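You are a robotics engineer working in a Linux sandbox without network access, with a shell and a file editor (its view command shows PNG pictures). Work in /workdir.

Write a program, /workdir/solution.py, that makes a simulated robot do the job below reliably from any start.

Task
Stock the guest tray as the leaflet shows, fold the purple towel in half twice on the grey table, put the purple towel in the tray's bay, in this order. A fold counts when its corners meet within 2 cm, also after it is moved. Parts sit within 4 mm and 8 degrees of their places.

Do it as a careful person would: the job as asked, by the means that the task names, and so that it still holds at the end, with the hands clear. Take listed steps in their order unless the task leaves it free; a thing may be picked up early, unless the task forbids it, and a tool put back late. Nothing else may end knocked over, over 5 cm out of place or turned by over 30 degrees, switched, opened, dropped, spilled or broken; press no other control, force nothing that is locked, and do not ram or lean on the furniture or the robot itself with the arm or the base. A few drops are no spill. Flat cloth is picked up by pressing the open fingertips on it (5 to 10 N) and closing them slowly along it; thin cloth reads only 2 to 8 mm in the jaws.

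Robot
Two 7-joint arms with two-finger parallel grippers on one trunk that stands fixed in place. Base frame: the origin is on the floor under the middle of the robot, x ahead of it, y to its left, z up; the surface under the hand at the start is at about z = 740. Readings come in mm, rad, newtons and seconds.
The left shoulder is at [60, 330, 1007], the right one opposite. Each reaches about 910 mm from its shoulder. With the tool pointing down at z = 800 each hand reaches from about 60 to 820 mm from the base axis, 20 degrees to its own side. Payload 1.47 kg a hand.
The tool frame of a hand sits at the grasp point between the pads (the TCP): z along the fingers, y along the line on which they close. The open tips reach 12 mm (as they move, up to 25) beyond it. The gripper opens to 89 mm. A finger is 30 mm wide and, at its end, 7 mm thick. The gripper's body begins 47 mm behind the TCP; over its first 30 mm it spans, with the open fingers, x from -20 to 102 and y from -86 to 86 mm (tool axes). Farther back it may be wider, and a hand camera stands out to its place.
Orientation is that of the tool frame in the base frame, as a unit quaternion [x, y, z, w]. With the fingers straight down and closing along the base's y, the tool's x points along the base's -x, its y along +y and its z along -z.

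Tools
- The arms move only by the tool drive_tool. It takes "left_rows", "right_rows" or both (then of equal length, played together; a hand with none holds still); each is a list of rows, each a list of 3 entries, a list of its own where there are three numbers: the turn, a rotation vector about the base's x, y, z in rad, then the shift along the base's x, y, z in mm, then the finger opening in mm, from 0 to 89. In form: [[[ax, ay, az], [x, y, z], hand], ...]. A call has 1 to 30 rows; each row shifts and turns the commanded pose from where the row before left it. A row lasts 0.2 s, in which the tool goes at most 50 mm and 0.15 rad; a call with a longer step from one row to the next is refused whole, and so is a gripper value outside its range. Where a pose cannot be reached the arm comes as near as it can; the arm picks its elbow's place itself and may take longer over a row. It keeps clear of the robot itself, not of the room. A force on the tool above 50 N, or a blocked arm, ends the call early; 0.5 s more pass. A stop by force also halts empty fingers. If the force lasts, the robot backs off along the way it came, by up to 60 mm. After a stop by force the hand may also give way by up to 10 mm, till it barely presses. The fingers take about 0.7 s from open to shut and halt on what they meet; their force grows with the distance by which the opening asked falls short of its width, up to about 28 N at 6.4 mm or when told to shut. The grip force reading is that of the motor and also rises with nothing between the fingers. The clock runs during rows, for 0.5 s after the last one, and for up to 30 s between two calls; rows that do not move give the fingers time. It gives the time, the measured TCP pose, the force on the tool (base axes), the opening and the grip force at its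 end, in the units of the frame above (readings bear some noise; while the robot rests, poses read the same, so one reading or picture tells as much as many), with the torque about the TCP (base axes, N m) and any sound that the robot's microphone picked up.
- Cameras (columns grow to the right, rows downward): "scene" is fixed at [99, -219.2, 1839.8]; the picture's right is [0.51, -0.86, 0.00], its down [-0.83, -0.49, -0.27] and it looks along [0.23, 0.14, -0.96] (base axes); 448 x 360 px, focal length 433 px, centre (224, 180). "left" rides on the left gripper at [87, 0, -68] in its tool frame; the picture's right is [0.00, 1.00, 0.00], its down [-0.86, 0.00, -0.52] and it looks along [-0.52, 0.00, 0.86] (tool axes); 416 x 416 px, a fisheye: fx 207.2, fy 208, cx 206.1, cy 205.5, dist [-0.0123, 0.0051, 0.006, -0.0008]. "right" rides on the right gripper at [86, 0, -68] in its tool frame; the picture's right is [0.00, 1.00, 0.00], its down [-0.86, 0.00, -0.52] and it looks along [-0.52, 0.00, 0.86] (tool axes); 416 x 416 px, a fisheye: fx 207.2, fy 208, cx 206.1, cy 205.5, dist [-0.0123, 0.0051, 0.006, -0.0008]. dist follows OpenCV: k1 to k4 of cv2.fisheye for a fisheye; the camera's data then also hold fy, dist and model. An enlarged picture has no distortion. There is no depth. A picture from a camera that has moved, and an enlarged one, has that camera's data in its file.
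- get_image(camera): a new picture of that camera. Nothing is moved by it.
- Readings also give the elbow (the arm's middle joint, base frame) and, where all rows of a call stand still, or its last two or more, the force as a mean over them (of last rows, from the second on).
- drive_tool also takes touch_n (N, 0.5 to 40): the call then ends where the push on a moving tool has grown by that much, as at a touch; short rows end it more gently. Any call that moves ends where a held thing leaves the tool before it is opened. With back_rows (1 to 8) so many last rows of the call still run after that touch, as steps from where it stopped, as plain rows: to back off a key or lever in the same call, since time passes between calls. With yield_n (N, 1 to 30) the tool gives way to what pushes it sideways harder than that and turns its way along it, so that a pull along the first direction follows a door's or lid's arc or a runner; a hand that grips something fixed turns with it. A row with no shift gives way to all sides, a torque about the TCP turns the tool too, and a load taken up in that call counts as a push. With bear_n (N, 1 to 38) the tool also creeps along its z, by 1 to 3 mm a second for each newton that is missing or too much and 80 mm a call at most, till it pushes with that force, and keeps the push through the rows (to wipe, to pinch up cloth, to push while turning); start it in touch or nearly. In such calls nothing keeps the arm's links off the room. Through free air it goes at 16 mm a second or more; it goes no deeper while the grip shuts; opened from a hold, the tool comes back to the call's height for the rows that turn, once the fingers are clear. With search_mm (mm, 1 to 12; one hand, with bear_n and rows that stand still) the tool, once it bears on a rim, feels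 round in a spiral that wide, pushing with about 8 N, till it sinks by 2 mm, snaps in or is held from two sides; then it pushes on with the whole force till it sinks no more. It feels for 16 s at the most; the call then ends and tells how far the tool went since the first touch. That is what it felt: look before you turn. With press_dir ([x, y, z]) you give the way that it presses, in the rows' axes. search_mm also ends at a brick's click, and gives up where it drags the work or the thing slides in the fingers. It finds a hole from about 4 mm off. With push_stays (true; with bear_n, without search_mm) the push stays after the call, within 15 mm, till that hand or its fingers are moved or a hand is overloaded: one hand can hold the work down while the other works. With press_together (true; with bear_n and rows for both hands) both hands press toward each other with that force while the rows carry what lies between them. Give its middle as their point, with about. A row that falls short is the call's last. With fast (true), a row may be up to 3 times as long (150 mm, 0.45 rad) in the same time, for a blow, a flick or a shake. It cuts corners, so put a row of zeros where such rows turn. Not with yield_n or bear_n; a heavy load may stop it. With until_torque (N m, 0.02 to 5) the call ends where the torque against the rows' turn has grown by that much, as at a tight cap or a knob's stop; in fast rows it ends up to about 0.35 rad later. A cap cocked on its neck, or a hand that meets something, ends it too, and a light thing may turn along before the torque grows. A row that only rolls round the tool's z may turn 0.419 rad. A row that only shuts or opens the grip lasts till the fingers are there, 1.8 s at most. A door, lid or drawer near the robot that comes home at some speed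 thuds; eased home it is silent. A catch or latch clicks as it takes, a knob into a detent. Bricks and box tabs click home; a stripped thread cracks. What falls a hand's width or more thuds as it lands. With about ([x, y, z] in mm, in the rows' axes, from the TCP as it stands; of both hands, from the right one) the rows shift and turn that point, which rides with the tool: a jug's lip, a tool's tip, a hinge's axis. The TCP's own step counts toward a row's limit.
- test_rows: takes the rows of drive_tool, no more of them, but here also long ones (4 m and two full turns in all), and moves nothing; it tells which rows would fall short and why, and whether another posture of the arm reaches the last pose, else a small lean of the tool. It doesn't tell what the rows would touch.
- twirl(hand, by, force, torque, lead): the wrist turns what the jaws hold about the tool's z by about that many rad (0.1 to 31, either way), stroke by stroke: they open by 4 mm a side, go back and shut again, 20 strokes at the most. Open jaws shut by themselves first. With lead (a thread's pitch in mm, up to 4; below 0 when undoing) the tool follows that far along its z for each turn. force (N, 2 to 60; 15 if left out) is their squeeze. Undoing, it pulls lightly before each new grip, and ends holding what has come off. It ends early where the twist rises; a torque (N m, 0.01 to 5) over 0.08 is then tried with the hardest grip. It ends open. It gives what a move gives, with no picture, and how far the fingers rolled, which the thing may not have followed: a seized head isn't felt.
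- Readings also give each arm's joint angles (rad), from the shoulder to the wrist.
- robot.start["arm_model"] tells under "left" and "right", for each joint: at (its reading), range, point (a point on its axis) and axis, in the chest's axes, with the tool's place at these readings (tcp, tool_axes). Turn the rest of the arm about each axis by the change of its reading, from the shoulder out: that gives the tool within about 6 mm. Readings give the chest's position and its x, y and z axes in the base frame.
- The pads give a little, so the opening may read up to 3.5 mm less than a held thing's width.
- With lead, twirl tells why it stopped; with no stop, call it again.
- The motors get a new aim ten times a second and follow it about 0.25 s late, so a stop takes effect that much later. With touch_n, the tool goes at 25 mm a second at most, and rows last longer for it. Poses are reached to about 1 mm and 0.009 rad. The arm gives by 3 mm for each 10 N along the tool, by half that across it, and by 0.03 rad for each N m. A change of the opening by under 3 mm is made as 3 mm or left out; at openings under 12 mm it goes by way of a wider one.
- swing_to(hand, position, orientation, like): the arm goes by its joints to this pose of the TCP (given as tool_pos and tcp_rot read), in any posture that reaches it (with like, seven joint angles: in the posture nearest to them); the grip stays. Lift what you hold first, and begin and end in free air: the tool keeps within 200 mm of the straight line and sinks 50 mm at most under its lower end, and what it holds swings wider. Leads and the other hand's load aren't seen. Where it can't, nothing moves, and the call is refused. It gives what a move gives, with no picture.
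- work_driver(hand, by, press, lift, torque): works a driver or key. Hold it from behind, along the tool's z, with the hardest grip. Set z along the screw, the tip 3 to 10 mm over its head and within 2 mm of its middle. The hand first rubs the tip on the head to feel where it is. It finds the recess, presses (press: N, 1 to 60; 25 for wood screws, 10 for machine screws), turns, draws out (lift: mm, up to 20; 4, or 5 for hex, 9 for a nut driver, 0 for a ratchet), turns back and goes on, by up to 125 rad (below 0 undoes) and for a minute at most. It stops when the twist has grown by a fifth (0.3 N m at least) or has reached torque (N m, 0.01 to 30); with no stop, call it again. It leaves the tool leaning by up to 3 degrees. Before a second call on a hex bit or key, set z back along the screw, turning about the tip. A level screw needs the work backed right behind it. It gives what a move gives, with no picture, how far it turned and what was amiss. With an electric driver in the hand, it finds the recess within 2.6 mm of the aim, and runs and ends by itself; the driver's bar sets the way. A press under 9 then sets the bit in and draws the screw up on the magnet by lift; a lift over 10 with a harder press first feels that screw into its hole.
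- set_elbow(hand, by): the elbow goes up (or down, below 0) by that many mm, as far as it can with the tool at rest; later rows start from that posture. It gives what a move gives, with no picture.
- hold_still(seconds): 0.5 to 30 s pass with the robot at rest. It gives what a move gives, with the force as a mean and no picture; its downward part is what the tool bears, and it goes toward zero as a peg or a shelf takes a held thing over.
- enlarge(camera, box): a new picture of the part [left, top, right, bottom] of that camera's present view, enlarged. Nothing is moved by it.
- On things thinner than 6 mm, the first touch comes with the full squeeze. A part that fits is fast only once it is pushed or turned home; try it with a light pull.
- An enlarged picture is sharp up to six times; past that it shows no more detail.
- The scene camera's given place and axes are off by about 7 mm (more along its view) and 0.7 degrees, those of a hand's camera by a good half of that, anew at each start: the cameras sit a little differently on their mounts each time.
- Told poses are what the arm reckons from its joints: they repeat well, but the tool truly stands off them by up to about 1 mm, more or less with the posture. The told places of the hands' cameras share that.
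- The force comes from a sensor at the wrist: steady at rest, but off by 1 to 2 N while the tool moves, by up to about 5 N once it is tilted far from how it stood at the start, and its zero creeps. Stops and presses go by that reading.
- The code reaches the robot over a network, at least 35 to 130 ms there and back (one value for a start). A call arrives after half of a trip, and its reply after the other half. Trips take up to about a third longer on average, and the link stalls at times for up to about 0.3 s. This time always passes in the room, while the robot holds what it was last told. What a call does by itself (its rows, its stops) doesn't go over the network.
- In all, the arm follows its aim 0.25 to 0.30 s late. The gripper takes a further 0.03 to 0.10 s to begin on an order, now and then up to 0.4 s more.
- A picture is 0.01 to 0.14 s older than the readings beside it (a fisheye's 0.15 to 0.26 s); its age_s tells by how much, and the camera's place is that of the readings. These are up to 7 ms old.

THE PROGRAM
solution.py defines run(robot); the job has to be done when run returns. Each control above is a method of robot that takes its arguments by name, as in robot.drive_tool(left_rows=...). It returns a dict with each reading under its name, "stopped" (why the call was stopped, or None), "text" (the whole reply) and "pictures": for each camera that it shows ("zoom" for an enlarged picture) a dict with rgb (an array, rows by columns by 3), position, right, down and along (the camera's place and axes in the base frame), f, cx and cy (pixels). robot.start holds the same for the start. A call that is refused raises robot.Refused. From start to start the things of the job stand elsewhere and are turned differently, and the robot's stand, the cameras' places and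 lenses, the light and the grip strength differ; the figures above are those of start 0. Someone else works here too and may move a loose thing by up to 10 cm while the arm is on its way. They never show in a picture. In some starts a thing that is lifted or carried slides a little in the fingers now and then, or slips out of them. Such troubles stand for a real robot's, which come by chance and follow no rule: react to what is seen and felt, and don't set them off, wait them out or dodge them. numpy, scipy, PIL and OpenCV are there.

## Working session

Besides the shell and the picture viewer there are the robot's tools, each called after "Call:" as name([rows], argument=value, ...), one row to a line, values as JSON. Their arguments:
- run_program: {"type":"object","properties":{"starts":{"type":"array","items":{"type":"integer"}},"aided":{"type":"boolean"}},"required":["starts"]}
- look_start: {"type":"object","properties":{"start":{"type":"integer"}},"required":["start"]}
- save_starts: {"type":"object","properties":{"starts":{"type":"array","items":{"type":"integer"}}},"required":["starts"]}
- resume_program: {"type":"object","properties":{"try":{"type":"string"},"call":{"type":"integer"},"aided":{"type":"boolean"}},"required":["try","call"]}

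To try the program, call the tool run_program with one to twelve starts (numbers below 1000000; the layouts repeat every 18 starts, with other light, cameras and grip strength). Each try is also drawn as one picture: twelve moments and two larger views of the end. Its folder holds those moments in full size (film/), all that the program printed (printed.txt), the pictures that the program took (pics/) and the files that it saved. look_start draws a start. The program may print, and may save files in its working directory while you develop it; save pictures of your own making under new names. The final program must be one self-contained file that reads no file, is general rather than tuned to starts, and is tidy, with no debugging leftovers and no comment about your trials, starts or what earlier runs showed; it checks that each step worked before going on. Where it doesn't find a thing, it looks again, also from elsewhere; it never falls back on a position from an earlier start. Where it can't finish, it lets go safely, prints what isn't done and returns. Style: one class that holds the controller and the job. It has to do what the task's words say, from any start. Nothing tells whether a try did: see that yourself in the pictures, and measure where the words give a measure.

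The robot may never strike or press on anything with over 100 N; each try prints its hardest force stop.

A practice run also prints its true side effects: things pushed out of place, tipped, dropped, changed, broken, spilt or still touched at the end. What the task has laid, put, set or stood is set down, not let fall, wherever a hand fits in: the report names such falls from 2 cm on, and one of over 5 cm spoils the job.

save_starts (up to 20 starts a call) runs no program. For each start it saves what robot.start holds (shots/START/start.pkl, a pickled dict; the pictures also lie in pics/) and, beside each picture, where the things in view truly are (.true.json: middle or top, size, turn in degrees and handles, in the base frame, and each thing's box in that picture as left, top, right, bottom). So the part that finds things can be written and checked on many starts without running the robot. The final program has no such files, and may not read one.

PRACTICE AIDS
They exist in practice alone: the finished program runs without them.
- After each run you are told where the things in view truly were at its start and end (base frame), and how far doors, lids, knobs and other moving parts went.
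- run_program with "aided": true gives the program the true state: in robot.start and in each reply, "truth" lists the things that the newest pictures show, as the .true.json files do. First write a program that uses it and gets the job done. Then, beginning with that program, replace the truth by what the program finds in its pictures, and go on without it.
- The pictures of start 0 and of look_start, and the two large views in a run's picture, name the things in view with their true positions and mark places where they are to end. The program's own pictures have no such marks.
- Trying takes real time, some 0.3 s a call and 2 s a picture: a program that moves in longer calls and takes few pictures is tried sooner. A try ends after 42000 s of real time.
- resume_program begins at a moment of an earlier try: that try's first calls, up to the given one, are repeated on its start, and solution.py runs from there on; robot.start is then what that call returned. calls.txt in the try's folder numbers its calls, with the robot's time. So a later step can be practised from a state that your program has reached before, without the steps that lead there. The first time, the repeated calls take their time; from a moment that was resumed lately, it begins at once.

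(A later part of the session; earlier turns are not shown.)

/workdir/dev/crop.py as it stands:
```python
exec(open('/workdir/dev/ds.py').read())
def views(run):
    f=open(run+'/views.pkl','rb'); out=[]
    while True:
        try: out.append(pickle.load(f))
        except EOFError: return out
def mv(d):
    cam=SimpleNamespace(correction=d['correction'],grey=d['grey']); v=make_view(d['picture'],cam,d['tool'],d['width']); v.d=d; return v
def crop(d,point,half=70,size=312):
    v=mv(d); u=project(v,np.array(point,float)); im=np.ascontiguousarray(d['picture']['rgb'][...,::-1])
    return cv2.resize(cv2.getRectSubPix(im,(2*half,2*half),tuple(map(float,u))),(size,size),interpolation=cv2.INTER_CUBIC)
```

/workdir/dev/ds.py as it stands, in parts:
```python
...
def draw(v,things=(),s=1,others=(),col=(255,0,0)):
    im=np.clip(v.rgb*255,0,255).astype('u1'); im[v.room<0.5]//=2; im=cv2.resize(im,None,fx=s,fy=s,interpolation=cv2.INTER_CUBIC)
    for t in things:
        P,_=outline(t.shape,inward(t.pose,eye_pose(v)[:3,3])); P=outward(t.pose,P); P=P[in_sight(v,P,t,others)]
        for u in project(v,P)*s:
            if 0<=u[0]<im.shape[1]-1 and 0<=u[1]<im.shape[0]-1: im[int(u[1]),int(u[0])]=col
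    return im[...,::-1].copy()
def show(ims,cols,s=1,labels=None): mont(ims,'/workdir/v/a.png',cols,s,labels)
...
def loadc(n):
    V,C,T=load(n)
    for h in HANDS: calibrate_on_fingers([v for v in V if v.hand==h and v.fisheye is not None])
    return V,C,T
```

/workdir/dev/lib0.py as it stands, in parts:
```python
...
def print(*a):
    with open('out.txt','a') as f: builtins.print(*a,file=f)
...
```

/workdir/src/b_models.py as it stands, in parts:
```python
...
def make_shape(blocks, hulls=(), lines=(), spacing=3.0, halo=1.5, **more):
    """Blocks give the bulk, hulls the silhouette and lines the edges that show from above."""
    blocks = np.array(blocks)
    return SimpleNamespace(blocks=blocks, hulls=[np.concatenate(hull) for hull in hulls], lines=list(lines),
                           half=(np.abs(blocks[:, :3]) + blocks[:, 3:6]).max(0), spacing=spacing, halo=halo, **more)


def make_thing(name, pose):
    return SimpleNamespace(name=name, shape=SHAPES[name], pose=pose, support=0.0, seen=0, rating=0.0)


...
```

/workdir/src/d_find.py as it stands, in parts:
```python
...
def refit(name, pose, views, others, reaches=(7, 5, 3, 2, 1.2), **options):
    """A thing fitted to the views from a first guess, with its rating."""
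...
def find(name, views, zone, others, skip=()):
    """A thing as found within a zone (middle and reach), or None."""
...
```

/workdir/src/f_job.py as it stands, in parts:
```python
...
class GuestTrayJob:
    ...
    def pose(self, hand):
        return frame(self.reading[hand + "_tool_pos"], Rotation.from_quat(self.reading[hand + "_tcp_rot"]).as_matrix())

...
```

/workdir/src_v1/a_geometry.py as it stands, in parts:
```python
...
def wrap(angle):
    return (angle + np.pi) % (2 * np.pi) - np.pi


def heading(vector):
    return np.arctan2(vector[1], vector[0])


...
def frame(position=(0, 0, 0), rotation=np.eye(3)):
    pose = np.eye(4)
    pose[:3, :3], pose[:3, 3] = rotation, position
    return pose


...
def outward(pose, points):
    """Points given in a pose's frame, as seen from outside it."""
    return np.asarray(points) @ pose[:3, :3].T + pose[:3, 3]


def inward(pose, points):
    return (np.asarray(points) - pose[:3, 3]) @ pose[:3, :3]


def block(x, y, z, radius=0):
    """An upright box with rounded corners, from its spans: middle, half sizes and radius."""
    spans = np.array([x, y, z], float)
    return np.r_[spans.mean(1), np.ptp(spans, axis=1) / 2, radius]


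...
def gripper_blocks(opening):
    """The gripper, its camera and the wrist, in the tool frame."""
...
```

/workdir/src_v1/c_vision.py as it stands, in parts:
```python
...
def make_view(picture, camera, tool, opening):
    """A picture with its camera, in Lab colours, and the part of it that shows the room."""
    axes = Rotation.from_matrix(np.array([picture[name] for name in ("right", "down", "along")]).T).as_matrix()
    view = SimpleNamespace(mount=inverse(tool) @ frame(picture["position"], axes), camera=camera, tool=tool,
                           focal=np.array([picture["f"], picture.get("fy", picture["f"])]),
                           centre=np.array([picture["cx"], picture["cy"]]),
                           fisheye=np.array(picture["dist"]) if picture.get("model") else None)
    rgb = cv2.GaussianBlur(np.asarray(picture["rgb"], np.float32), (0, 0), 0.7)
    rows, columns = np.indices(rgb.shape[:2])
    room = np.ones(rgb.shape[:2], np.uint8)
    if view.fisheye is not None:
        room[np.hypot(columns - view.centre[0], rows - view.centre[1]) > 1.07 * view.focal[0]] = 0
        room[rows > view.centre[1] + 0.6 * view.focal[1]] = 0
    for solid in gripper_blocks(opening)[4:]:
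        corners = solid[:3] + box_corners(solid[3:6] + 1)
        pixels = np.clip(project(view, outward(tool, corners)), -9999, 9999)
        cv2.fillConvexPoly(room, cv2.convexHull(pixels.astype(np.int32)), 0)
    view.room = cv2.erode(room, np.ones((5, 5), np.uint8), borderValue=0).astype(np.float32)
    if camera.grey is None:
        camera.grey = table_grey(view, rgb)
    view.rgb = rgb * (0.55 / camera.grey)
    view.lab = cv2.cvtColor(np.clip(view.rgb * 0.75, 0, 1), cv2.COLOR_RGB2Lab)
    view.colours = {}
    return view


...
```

View /workdir/v/a.png

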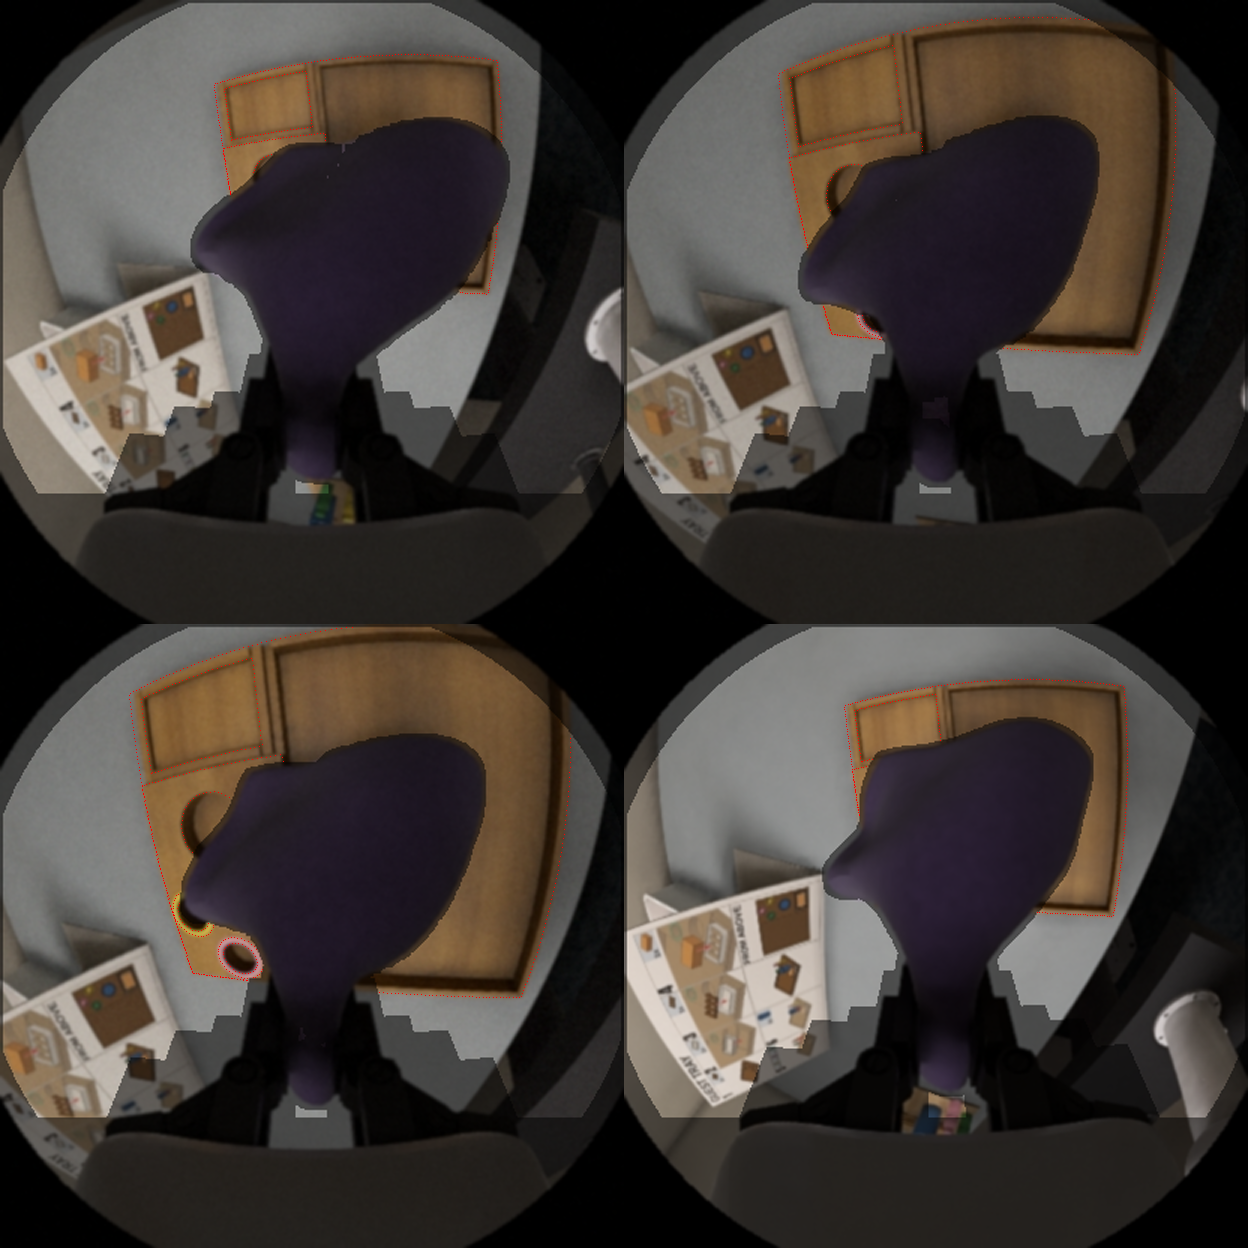

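```bash
cd /workdir; cat > dev/t10.py <<'E'
exec(open('/workdir/dev/crop.py').read())
base=SHAPES['tray']
def shape(hull):
    return make_shape(base.blocks,halo=-1,lines=base.lines,hulls=[[rim(290,250,1),rim(290,250,24.5)]] if hull else ())
for r in ('021_start0','021_start6','022_start0','020_start2'):
    if not os.path.exists('runs/'+r+'/views.pkl'): continue
    V=views('runs/'+r)
    for k in range(13,len(V)):
        d=V[k]
        if d['picture'].get('model') and not V[k-1]['picture'].get('model') and d['hand']=='right' and np.allclose(d['tool'],V[k-1]['tool']):
            vs=[mv(V[k-1]),mv(d)]; P=d['things']['tray']; O=[make_thing(n,p) for n,p in d['things'].items()]; R=[]
            for hull in(0,1):
                SHAPES['tray']=shape(hull); R.append(refit('tray',P,vs,O))
            held=min(PARTS,key=lambda n:np.linalg.norm((d['things'][n]-d['tool'])[:3,3])); s=inward(P,d['things'][held][:3,3])
            t0=time.process_time(); f=find('tray',vs[1:],(P[:2,3],130),O); t0=time.process_time()-t0
            W=['%.2f'%refit('tray',P@frame((*sh,0)),vs,O).rating for sh in((14,0),(0,14),(-30,0),(0,-30),(0,60))]
            print(r,k,held,'r %.2f %.2f'%(R[0].rating,R[1].rating),'seat diff',(outward(R[1].pose,s)-outward(R[0].pose,s))[:2],'find',None if f is None else (f.pose-R[1].pose)[:2,3],'%.1fs'%t0,W)
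E
OMP_NUM_THREADS=1 python3 dev/t10.py; cat > dev/t11.py <<'E'
exec(open('/workdir/dev/crop.py').read())
base=SHAPES['tray']
def shape(hull):
    return make_shape(base.blocks,halo=-1,lines=base.lines,hulls=[[rim(290,250,1),rim(290,250,24.5)]] if hull else ())
for n in range(18):
    V,C,T=loadc(n); vs=[v for v in V if v.hand=='right' and v.fisheye is not None]; t=T['bamboo guest tray']; o=''
    for hull in(0,1):
        SHAPES['tray']=shape(hull); f=find('tray',vs,TRAY_ZONE,[])
        o+=' | r%.2f %s yaw %.1f'%(f.rating,f.pose[:2,3]-t['centre'][:2],np.degrees(wrap(heading(f.pose[:3,0])-np.radians(t['yaw'])))) if f else ' | none'
    print(n,len(vs),o)
E
OMP_NUM_THREADS=1 python3 dev/t11.py
```

```text
021_start0 18 dish r 0.76 0.76 seat diff [0.15 0.26] find [ 0.09 -0.07] 1.6s ['0.76', '0.32', '0.19', '0.23', '0.20']
021_start0 25 rack r 0.81 0.77 seat diff [ 0.07 -0.34] find [-0.2   0.19] 1.8s ['0.28', '0.38', '0.26', '0.25', '0.23']
021_start0 29 soap r 0.42 0.40 seat diff [-0.31 -1.46] find None 1.2s ['0.16', '0.21', '0.14', '0.17', '0.14']
021_start0 31 soap r 0.57 0.47 seat diff [-0.15 -1.72] find None 1.1s ['0.19', '0.23', '0.12', '0.18', '0.13']
021_start0 33 soap r 0.60 0.48 seat diff [-0.09 -1.88] find None 1.1s ['0.20', '0.24', '0.13', '0.25', '0.14']
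021_start0 35 soap r 0.59 0.49 seat diff [-0.31 -1.61] find None 1.0s ['0.23', '0.24', '0.12', '0.19', '0.14']
021_start0 37 soap r 0.62 0.53 seat diff [-0.4  -1.75] find None 1.1s ['0.26', '0.25', '0.16', '0.27', '0.15']
021_start0 39 soap r 0.60 0.47 seat diff [-0.24 -1.93] find None 1.1s ['0.23', '0.25', '0.12', '0.25', '0.14']
021_start0 44 soap r 0.79 0.69 seat diff [0.41 0.84] find None 1.0s ['0.33', '0.26', '0.21', '0.22', '0.26']
021_start0 48 yellow r 0.82 0.75 seat diff [-0.02 -0.24] find [0.06 0.19] 1.5s ['0.42', '0.32', '0.29', '0.23', '0.18']
021_start0 52 pink r 0.85 0.86 seat diff [-0.01  0.05] find [0.07 0.03] 0.5s ['0.32', '0.41', '0.21', '0.26', '0.28']
021_start0 56 green r 0.83 0.81 seat diff [0.01 0.02] find [ 0.01 -0.11] 1.0s ['0.81', '0.44', '0.17', '0.36', '0.26']
021_start0 58 green r 0.81 0.80 seat diff [ 0.04 -0.01] find [ 0.01 -0.14] 0.5s ['0.29', '0.37', '0.28', '0.25', '0.25']
021_start0 60 green r 0.79 0.79 seat diff [ 0.05 -0.01] find [ 0.04 -0.2 ] 0.9s ['0.79', '0.36', '0.26', '0.26', '0.24']
021_start0 64 mug r 0.64 0.65 seat diff [ 0.02 -0.05] find [0.17 0.09] 1.1s ['0.30', '0.52', '0.28', '0.38', '0.27']
021_start6 18 dish r 0.79 0.71 seat diff [-0.27 -0.25] find [7.97 4.37] 1.0s ['0.23', '0.34', '0.25', '0.25', '0.21']
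021_start6 20 dish r 0.76 0.67 seat diff [-0.41 -0.13] find [6.36 3.79] 0.5s ['0.24', '0.39', '0.23', '0.25', '0.23']
021_start6 22 dish r 0.78 0.70 seat diff [-0.33 -0.11] find [7.03 3.67] 0.8s ['0.25', '0.41', '0.24', '0.25', '0.24']
021_start6 24 dish r 0.76 0.68 seat diff [-0.3  -0.02] find [6.32 3.87] 0.5s ['0.30', '0.39', '0.23', '0.25', '0.23']
021_start6 26 dish r 0.77 0.69 seat diff [-0.22  0.07] find [5.61 3.35] 0.8s ['0.30', '0.38', '0.24', '0.23', '0.22']
021_start6 28 dish r 0.77 0.70 seat diff [-0.2   0.05] find [6.79 4.01] 0.4s ['0.27', '0.40', '0.24', '0.23', '0.23']
021_start6 33 dish r 0.78 0.70 seat diff [-0.26 -0.08] find [5.82 3.7 ] 1.0s ['0.24', '0.40', '0.24', '0.24', '0.22']
021_start6 44 rack r 0.77 0.67 seat diff [-0.28  0.01] find [ 0.54 -0.06] 0.5s ['0.25', '0.35', '0.25', '0.20', '0.18']
0 5  | r0.63 [ 0.95 -0.54] yaw 0.3 | r0.63 [ 0.86 -0.61] yaw 0.2
1 5  | r0.53 [ 0.08 -0.45] yaw -0.7 | r0.52 [ 0.24 -1.02] yaw -0.5
2 5  | r0.59 [ 1.27 -0.31] yaw 0.1 | r0.60 [ 1.53 -0.41] yaw 0.0
3 5  | r0.67 [0.27 0.12] yaw 0.2 | r0.66 [0.36 0.  ] yaw 0.2
4 5  | r0.63 [2.21 0.57] yaw -0.9 | r0.61 [1.85 0.18] yaw -0.7
5 5  | r0.55 [-0.46  1.5 ] yaw 0.3 | r0.57 [-0.26  1.34] yaw 0.1
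6 5  | r0.68 [1.45 0.53] yaw -0.8 | r0.68 [1.27 0.48] yaw -0.7
7 5  | r0.51 [ 1.78 -0.25] yaw 0.2 | r0.49 [ 2.46 -0.33] yaw 0.5
8 5  | r0.58 [-1.39  0.16] yaw -0.3 | r0.59 [-1.33  0.29] yaw -0.2
9 5  | r0.66 [-0.12 -0.51] yaw -0.3 | r0.67 [-0.29 -0.23] yaw -0.2
10 5  | r0.73 [-1.24  0.1 ] yaw -0.8 | r0.71 [-1.22  0.05] yaw -0.8
11 5  | r0.63 [-0.91  0.9 ] yaw -0.0 | r0.63 [-0.78  0.91] yaw -0.0
12 5  | r0.51 [-0.15 -1.24] yaw 0.3 | r0.48 [ 0.03 -1.2 ] yaw 0.2
13 5  | r0.61 [-0.78  0.24] yaw 0.1 | r0.60 [-0.86  0.06] yaw -0.0
14 5  | r0.43 [0.56 0.01] yaw 0.1 | r0.43 [ 1.08 -0.13] yaw -0.0
15 5  | r0.58 [1.72 0.29] yaw 0.2 | r0.55 [1.49 0.32] yaw 0.3
16 5  | r0.62 [0.35 0.42] yaw 0.4 | r0.63 [0.38 0.18] yaw 0.3
17 5  | r0.47 [-0.35  0.36] yaw -0.3 | r0.47 [-0.28  0.12] yaw -0.2
```

```bash
cd /workdir; cat > /tmp/s.py <<'E'
exec(open('/workdir/dev/crop.py').read())
base=SHAPES['tray']
def shape(hull):
    return make_shape(base.blocks,halo=-1,lines=base.lines,hulls=[[rim(290,250,1),rim(290,250,24.5)]] if hull else ())
ims=[]
for r,k in (('021_start0',33),('021_start6',20)):
    V=views('runs/'+r); d=V[k]; vs=[mv(V[k-1]),mv(d)]; P=d['things']['tray']; O=[make_thing(n,p) for n,p in d['things'].items()]
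    SHAPES['tray']=shape(1); t=refit('tray',P,vs,O); ims+=[cv2.resize(draw(vs[0],[t],1.5,O),(666,666)),draw(vs[1],[t],1.6,O)]
show(ims,2)
E
OMP_NUM_THREADS=1 python3 /tmp/s.py
```

```text
(no output)
```

View /workdir/v/a.png

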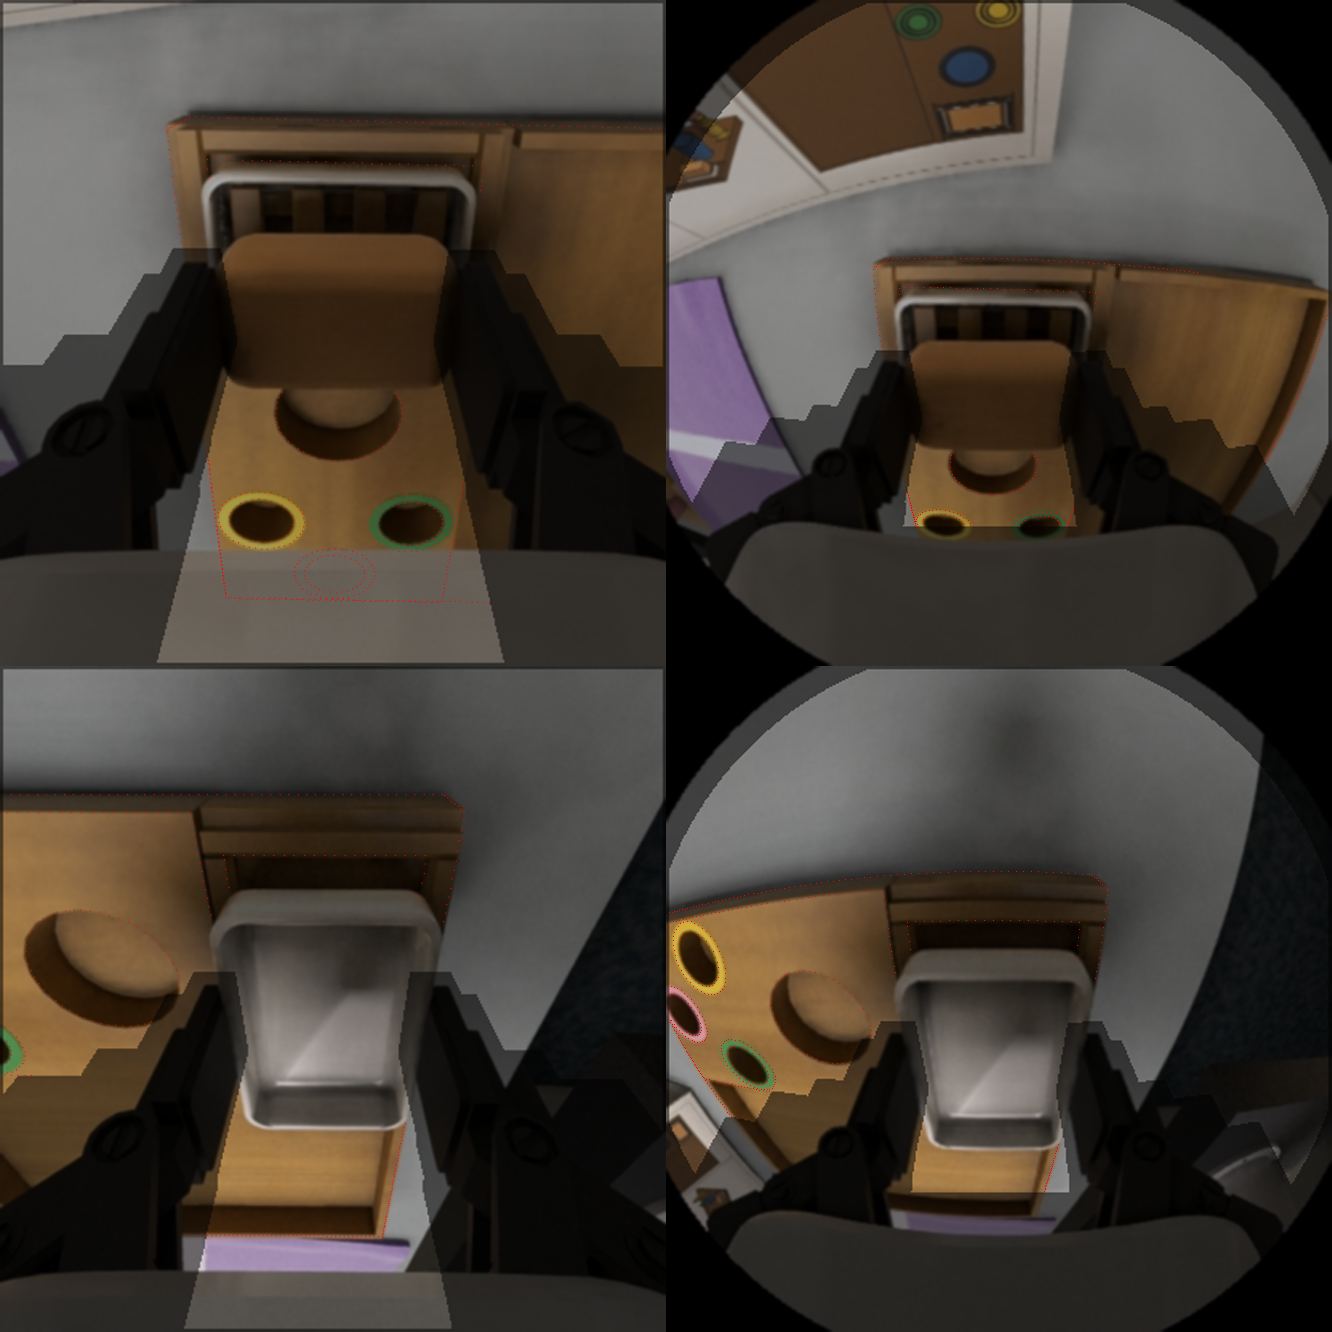

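```bash
cd /workdir; python3 - <<'E'
p='src/c_vision.py'; s=open(p).read()
s=s.replace("    for solid in gripper_blocks(opening)[4:]:\n","    for solid in (block((-60, 38), (-52, 52), (-48, -46)), *gripper_blocks(opening)[4:]):\n")
open(p,'w').write(s)
E
OMP_NUM_THREADS=1 python3 dev/t10.py | cut -c1-70,100-170; sed -n '/soap/,$p' runs/021_start0/out.txt | sed -n 1,75p | cut -c1-150; sed -n '/stock soap/,/stock yellow/p' runs/022_start0/out.txt | cut -c1-150
```

```text
021_start0 18 dish r 0.76 0.76 seat diff [0.15 0.26] find [ 0.09 -0.07', '0.23', '0.20']
021_start0 25 rack r 0.81 0.77 seat diff [-0.04 -0.57] find [-0.08  0.21', '0.25', '0.26']
021_start0 29 soap r 0.38 0.46 seat diff [ 2.71 -2.51] find None 0.8s 9', '0.16']
021_start0 31 soap r 0.58 0.49 seat diff [ 0.06 -2.16] find None 0.5s 0', '0.14']
021_start0 33 soap r 0.60 0.48 seat diff [ 0.33 -2.14] find None 0.8s 9', '0.14']
021_start0 35 soap r 0.61 0.49 seat diff [-0.06 -0.76] find None 0.5s 8', '0.16']
021_start0 37 soap r 0.62 0.54 seat diff [-0.29 -2.01] find None 0.8s 8', '0.15']
021_start0 39 soap r 0.60 0.46 seat diff [ 0.22 -2.19] find None 0.6s 9', '0.16']
021_start0 44 soap r 0.68 0.48 seat diff [ 0.68 -0.07] find None 0.7s 7', '0.20']
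021_start0 48 yellow r 0.82 0.74 seat diff [-0.03 -0.27] find [0.3  0.19', '0.27', '0.18']
021_start0 52 pink r 0.85 0.86 seat diff [-0.01  0.05] find [0.07 0.03', '0.26', '0.28']
021_start0 56 green r 0.83 0.81 seat diff [0.01 0.02] find [ 0.01 -0.17', '0.36', '0.28']
021_start0 58 green r 0.81 0.80 seat diff [ 0.04 -0.01] find [ 0.01 -0.28', '0.25', '0.25']
021_start0 60 green r 0.79 0.79 seat diff [ 0.05 -0.01] find [ 0.04 -0.26', '0.26', '0.24']
021_start0 64 mug r 0.66 0.67 seat diff [ 0.02 -0.05] find [0.17 0.09], '0.38', '0.34']
021_start6 18 dish r 0.79 0.71 seat diff [-0.16 -0.07] find [8.51 4.51', '0.24', '0.23']
021_start6 20 dish r 0.76 0.68 seat diff [-0.16  0.19] find [7.66 4.11', '0.24', '0.24']
021_start6 22 dish r 0.78 0.70 seat diff [-0.17  0.21] find [8.02 4.16', '0.24', '0.24']
021_start6 24 dish r 0.76 0.68 seat diff [-0.19  0.3 ] find [7.5  4.22', '0.24', '0.23']
021_start6 26 dish r 0.77 0.70 seat diff [-0.15  0.24] find [7.11 4.12', '0.23', '0.22']
021_start6 28 dish r 0.77 0.69 seat diff [-0.15  0.3 ] find [7.42 4.22', '0.22', '0.24']
021_start6 33 dish r 0.78 0.70 seat diff [-0.21  0.01] find [5.07 3.5 ', '0.24', '0.24']
021_start6 44 rack r 0.77 0.68 seat diff [-0.25  0.21] find [ 0.46 -0.21', '0.20', '0.20']
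    pic12 soap [296.8 316.7 762. ] yaw 174 r0.60 err [-0.2 -0.3  0. ] tilt 0/0 yaw -0.2
    pic12 yellow [390.2 156.9 790. ] yaw 14 r0.77 err [ 0.2 -0.1  0. ] tilt 0/0 yaw 0.0
    pic12 pink [328.7 194.5 790. ] yaw 3 r0.73 err [ 0.7 -0.5  0. ] tilt 0/0 yaw 0.0
    pic12 green [308.6 240.3 790. ] yaw -9 r0.78 err [ 0.6 -0.7  0. ] tilt 0/0 yaw 0.0
    pic12 mug [398.1 226.6 790. ] yaw 2 r0.69 err [ 0.1 -0.4  0. ] tilt 0/0 yaw 0.0
    pic12 tray [ 434.8 -358.   740. ] yaw 82 r0.61 err [-0.2  0. ] tilt 0/0 yaw 0.0
    pic12 board [356.6 293.6 740. ] yaw 87 r0.49 err [1.6 4.6] tilt 0/0 yaw -0.5
   cam left [-0.   1.1  2. ] [ 3.2 -1.1 -3.2]
   cam right [-3.   1.7 -3.7] [-1.7 -3.5 -2.3]
stock dish [t26 c21 cpu40]
   plan dish left [390.  30. 753.] cost 4.0 w56/72 lean/swivel [0.  0.5 0.  0.5]
 pick  [t61 c23 cpu42]
    pic13 dish [317.7 405.5 758. ] yaw 46 r0.74 err [ 0.7 -1.5  0. ] tilt 0/0 yaw 0.6
     touch False [-0.2 -0.7  0.6] [-2.6  1.1 -0.7] F [0.1, -0.3, -0.2]
    grip 46 -> 56.0 26N [317.7 404.7 779.6] F [0.3, -0.3, 0.0]
 put False [t72 c29 cpu43]
    pic14 dish [390.6  28.9 772.6] yaw -14 r0.71 err [ 0.6 -0.1 -0.4] tilt 1/1 yaw -0.3
    hold change [1.4 0.6 0.3] [-0.4 -0.  -0.5]
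     servo False [-0.2 -0.   0.2] [-5.4 -5.7  3.8] F [0.3, -0.4, -0.3]
     servo False [ 0.1 -0.2  0.1] [ 1.4 -0.5 -6.4] F [0.4, -0.1, -0.6]
      stop: stopped in row 10 (left hand): the force on the tool changed by as muc
     touch True [ 0.9 -0.1  6.7] [ 3.4 -0.8  3.8] F [0.5, 0.1, 1.2]
    grip 64 -> 64.4 0N [389.2  31.1 774.5] F [-0.1, -0.1, 0.0]
    grip 89 -> 88.8 0N [389.1  30.2 834.5] F [0.4, -0.2, 0.0]
    pic15 dish [391.3  29.8 754.3] yaw -15 r0.79 err [ 0.3 -0.2  0.3] tilt 0/0 yaw -0.2
    misfit [343.1  13.7  82.8] False
   plan dish right direct cost 0.5 w56/72 lean/swivel [ 0.  -1.1  0.  -1.8]
 pick  [t94 c41 cpu46]
    pic16 dish [391.   29.3 754.3] yaw -15 r0.78 err [-0.  -0.7  0.3] tilt 0/0 yaw -0.3
     touch False [-0.2  0.   0.3] [ 2.4  3.8 -6.4] F [0.1, -0.1, 0.2]
    grip 46 -> 56.0 26N [390.9  29.3 775.9] F [0.2, -0.1, 0.5]
 put True [t106 c47 cpu47]
    pic17 dish [ 531.8 -283.5  787.3] yaw -97 r0.58 err [-0.2 -0.5  0.3] tilt 2/1 yaw -0.4
    pic18 tray [ 434.  -358.2  740. ] yaw 82 r0.76 err [-1.  -0.2] tilt 0/0 yaw 0.0
    hold change [0.7 0.2 1. ] [ 0.1  1.4 -0.2]
     servo False [-0.  -0.6  0.1] [ 0.9 -2.9 -5.1] F [0.1, -0.2, -0.6]
      stop: stopped in row 9 (right hand): the force on the tool changed by as muc
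     touch True [0.3 0.  2.2] [-10.2   0.8  -5.1] F [0.0, -0.3, 0.6]
    grip 64 -> 64.0 0N [ 531.4 -282.9  790.1] F [-0.1, -0.4, 0.3]
    grip 89 -> 88.8 0N [ 531.1 -283.5  850.2] F [0.0, -0.2, 0.3]
    pic19 dish [ 531.4 -283.4  768.2] yaw -98 r0.63 err [-0.6 -0.4  0.2] tilt 2/0 yaw -0.3
    misfit [0.4 0.2 2.3] True
stock rack [t120 c57 cpu47]
   plan rack left [390.   45.  748.5] cost 4.0 w70/86 lean/swivel [ 0.  -0.5  0.  -0.6]
 pick  [t126 c59 cpu49]
    pic20 rack [438.4 376.  753.5] yaw 69 r0.60 err [0.4 0.  0.5] tilt 0/0 yaw -0.5
     touch False [-0.7  0.2 -0.7] [-0.4 -2.   4.4] F [0.3, 0.1, 0.0]
    grip 60 -> 70.0 27N [438.6 376.7 770.8] F [-0.4, 0.1, 0.3]
 put False [t138 c65 cpu49]
    pic21 rack [390.6  44.  768.8] yaw 15 r0.47 err [ 0.6 -1.  -0.2] tilt 5/0 yaw 0.1
    hold change [ 1.2  0.1 -0.2] [-0.1 -4.9 -0.3]
     servo False [ 0.1 -0.   0.2] [ 1.  -0.6 -0.2] F [0.5, 0.2, -0.2]
      stop: stopped in row 10 (left hand): the force on the tool changed by as muc
     touch True [ 0.4 -1.   7.1] [ 1.  -0.6 -0.2] F [0.0, -0.6, 1.7]
    grip 78 -> 78.4 0N [389.1  47.7 766.7] F [-0.2, -0.4, -0.3]
    grip 89 -> 88.8 0N [388.5  49.1 826.4] F [0.1, -0.1, -0.6]
    pic22 rack [390.1  45.2 750.2] yaw 15 r0.71 err [ 1.1 -0.8  0.2] tilt 3/0 yaw 0.5
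    misfit [357.7  16.3  66.6] False
   plan rack right direct cost 0.4 w44/60 lean/swivel [ 0.1 -0.6  0.   1.3]
 pick  [t159 c76 cpu53]
    pic23 rack [390.1  46.  749.9] yaw 15 r0.72 err [ 1.1 -0.  -0.1] tilt 0/0 yaw 0.2
     touch False [0.2 0.7 0.5] [-4.9  3.  -1.2] F [0.0, -0.4, 0.3]
    grip 34 -> 44.0 26N [390.3  46.6 773.3] F [0.1, -0.3, 0.6]
 put True [t171 c82 cpu54]
    pic24 rack [ 531.5 -283.5  799.4] yaw 82 r0.56 err [0.5 1.5 0.4] tilt 1/1 yaw -0.2
    pic25 tray [ 434.8 -357.2  740. ] yaw 82 r0.81 err [-0.2  0.8] tilt 0/0 yaw 0.3
    hold change [-0.   0.3  0.1] [-0.   0.3  0.1]
     servo False [ 0.1  0.  -0. ] [-1.1  2.3  0.7] F [0.3, -0.1, 0.2]
     touch False [ 0.3  0.2 -0.5] [-1.1  2.3  0.7] F [0.2, -0.5, 0.1]
    grip 52 -> 52.4 0N [ 531.7 -281.6  802. ] F [0.1, -0.1, 0.4]
    grip 89 -> 88.8 0N [ 531.5 -280.8  862. ] F [0.3, -0.3, 0.2]
    pic26 rack [ 531.4 -282.9  766.6] yaw 82 r0.75 err [ 0.4  0.1 -0.4] tilt 1/0 yaw 0.0
    misfit [0.9 0.1 0.7] True
stock soap [t184 c92 cpu54]
   plan soap right direct cost 2.8 w62/78 lean/swivel [ 0.2  0.2  0.2 -0.2]
```

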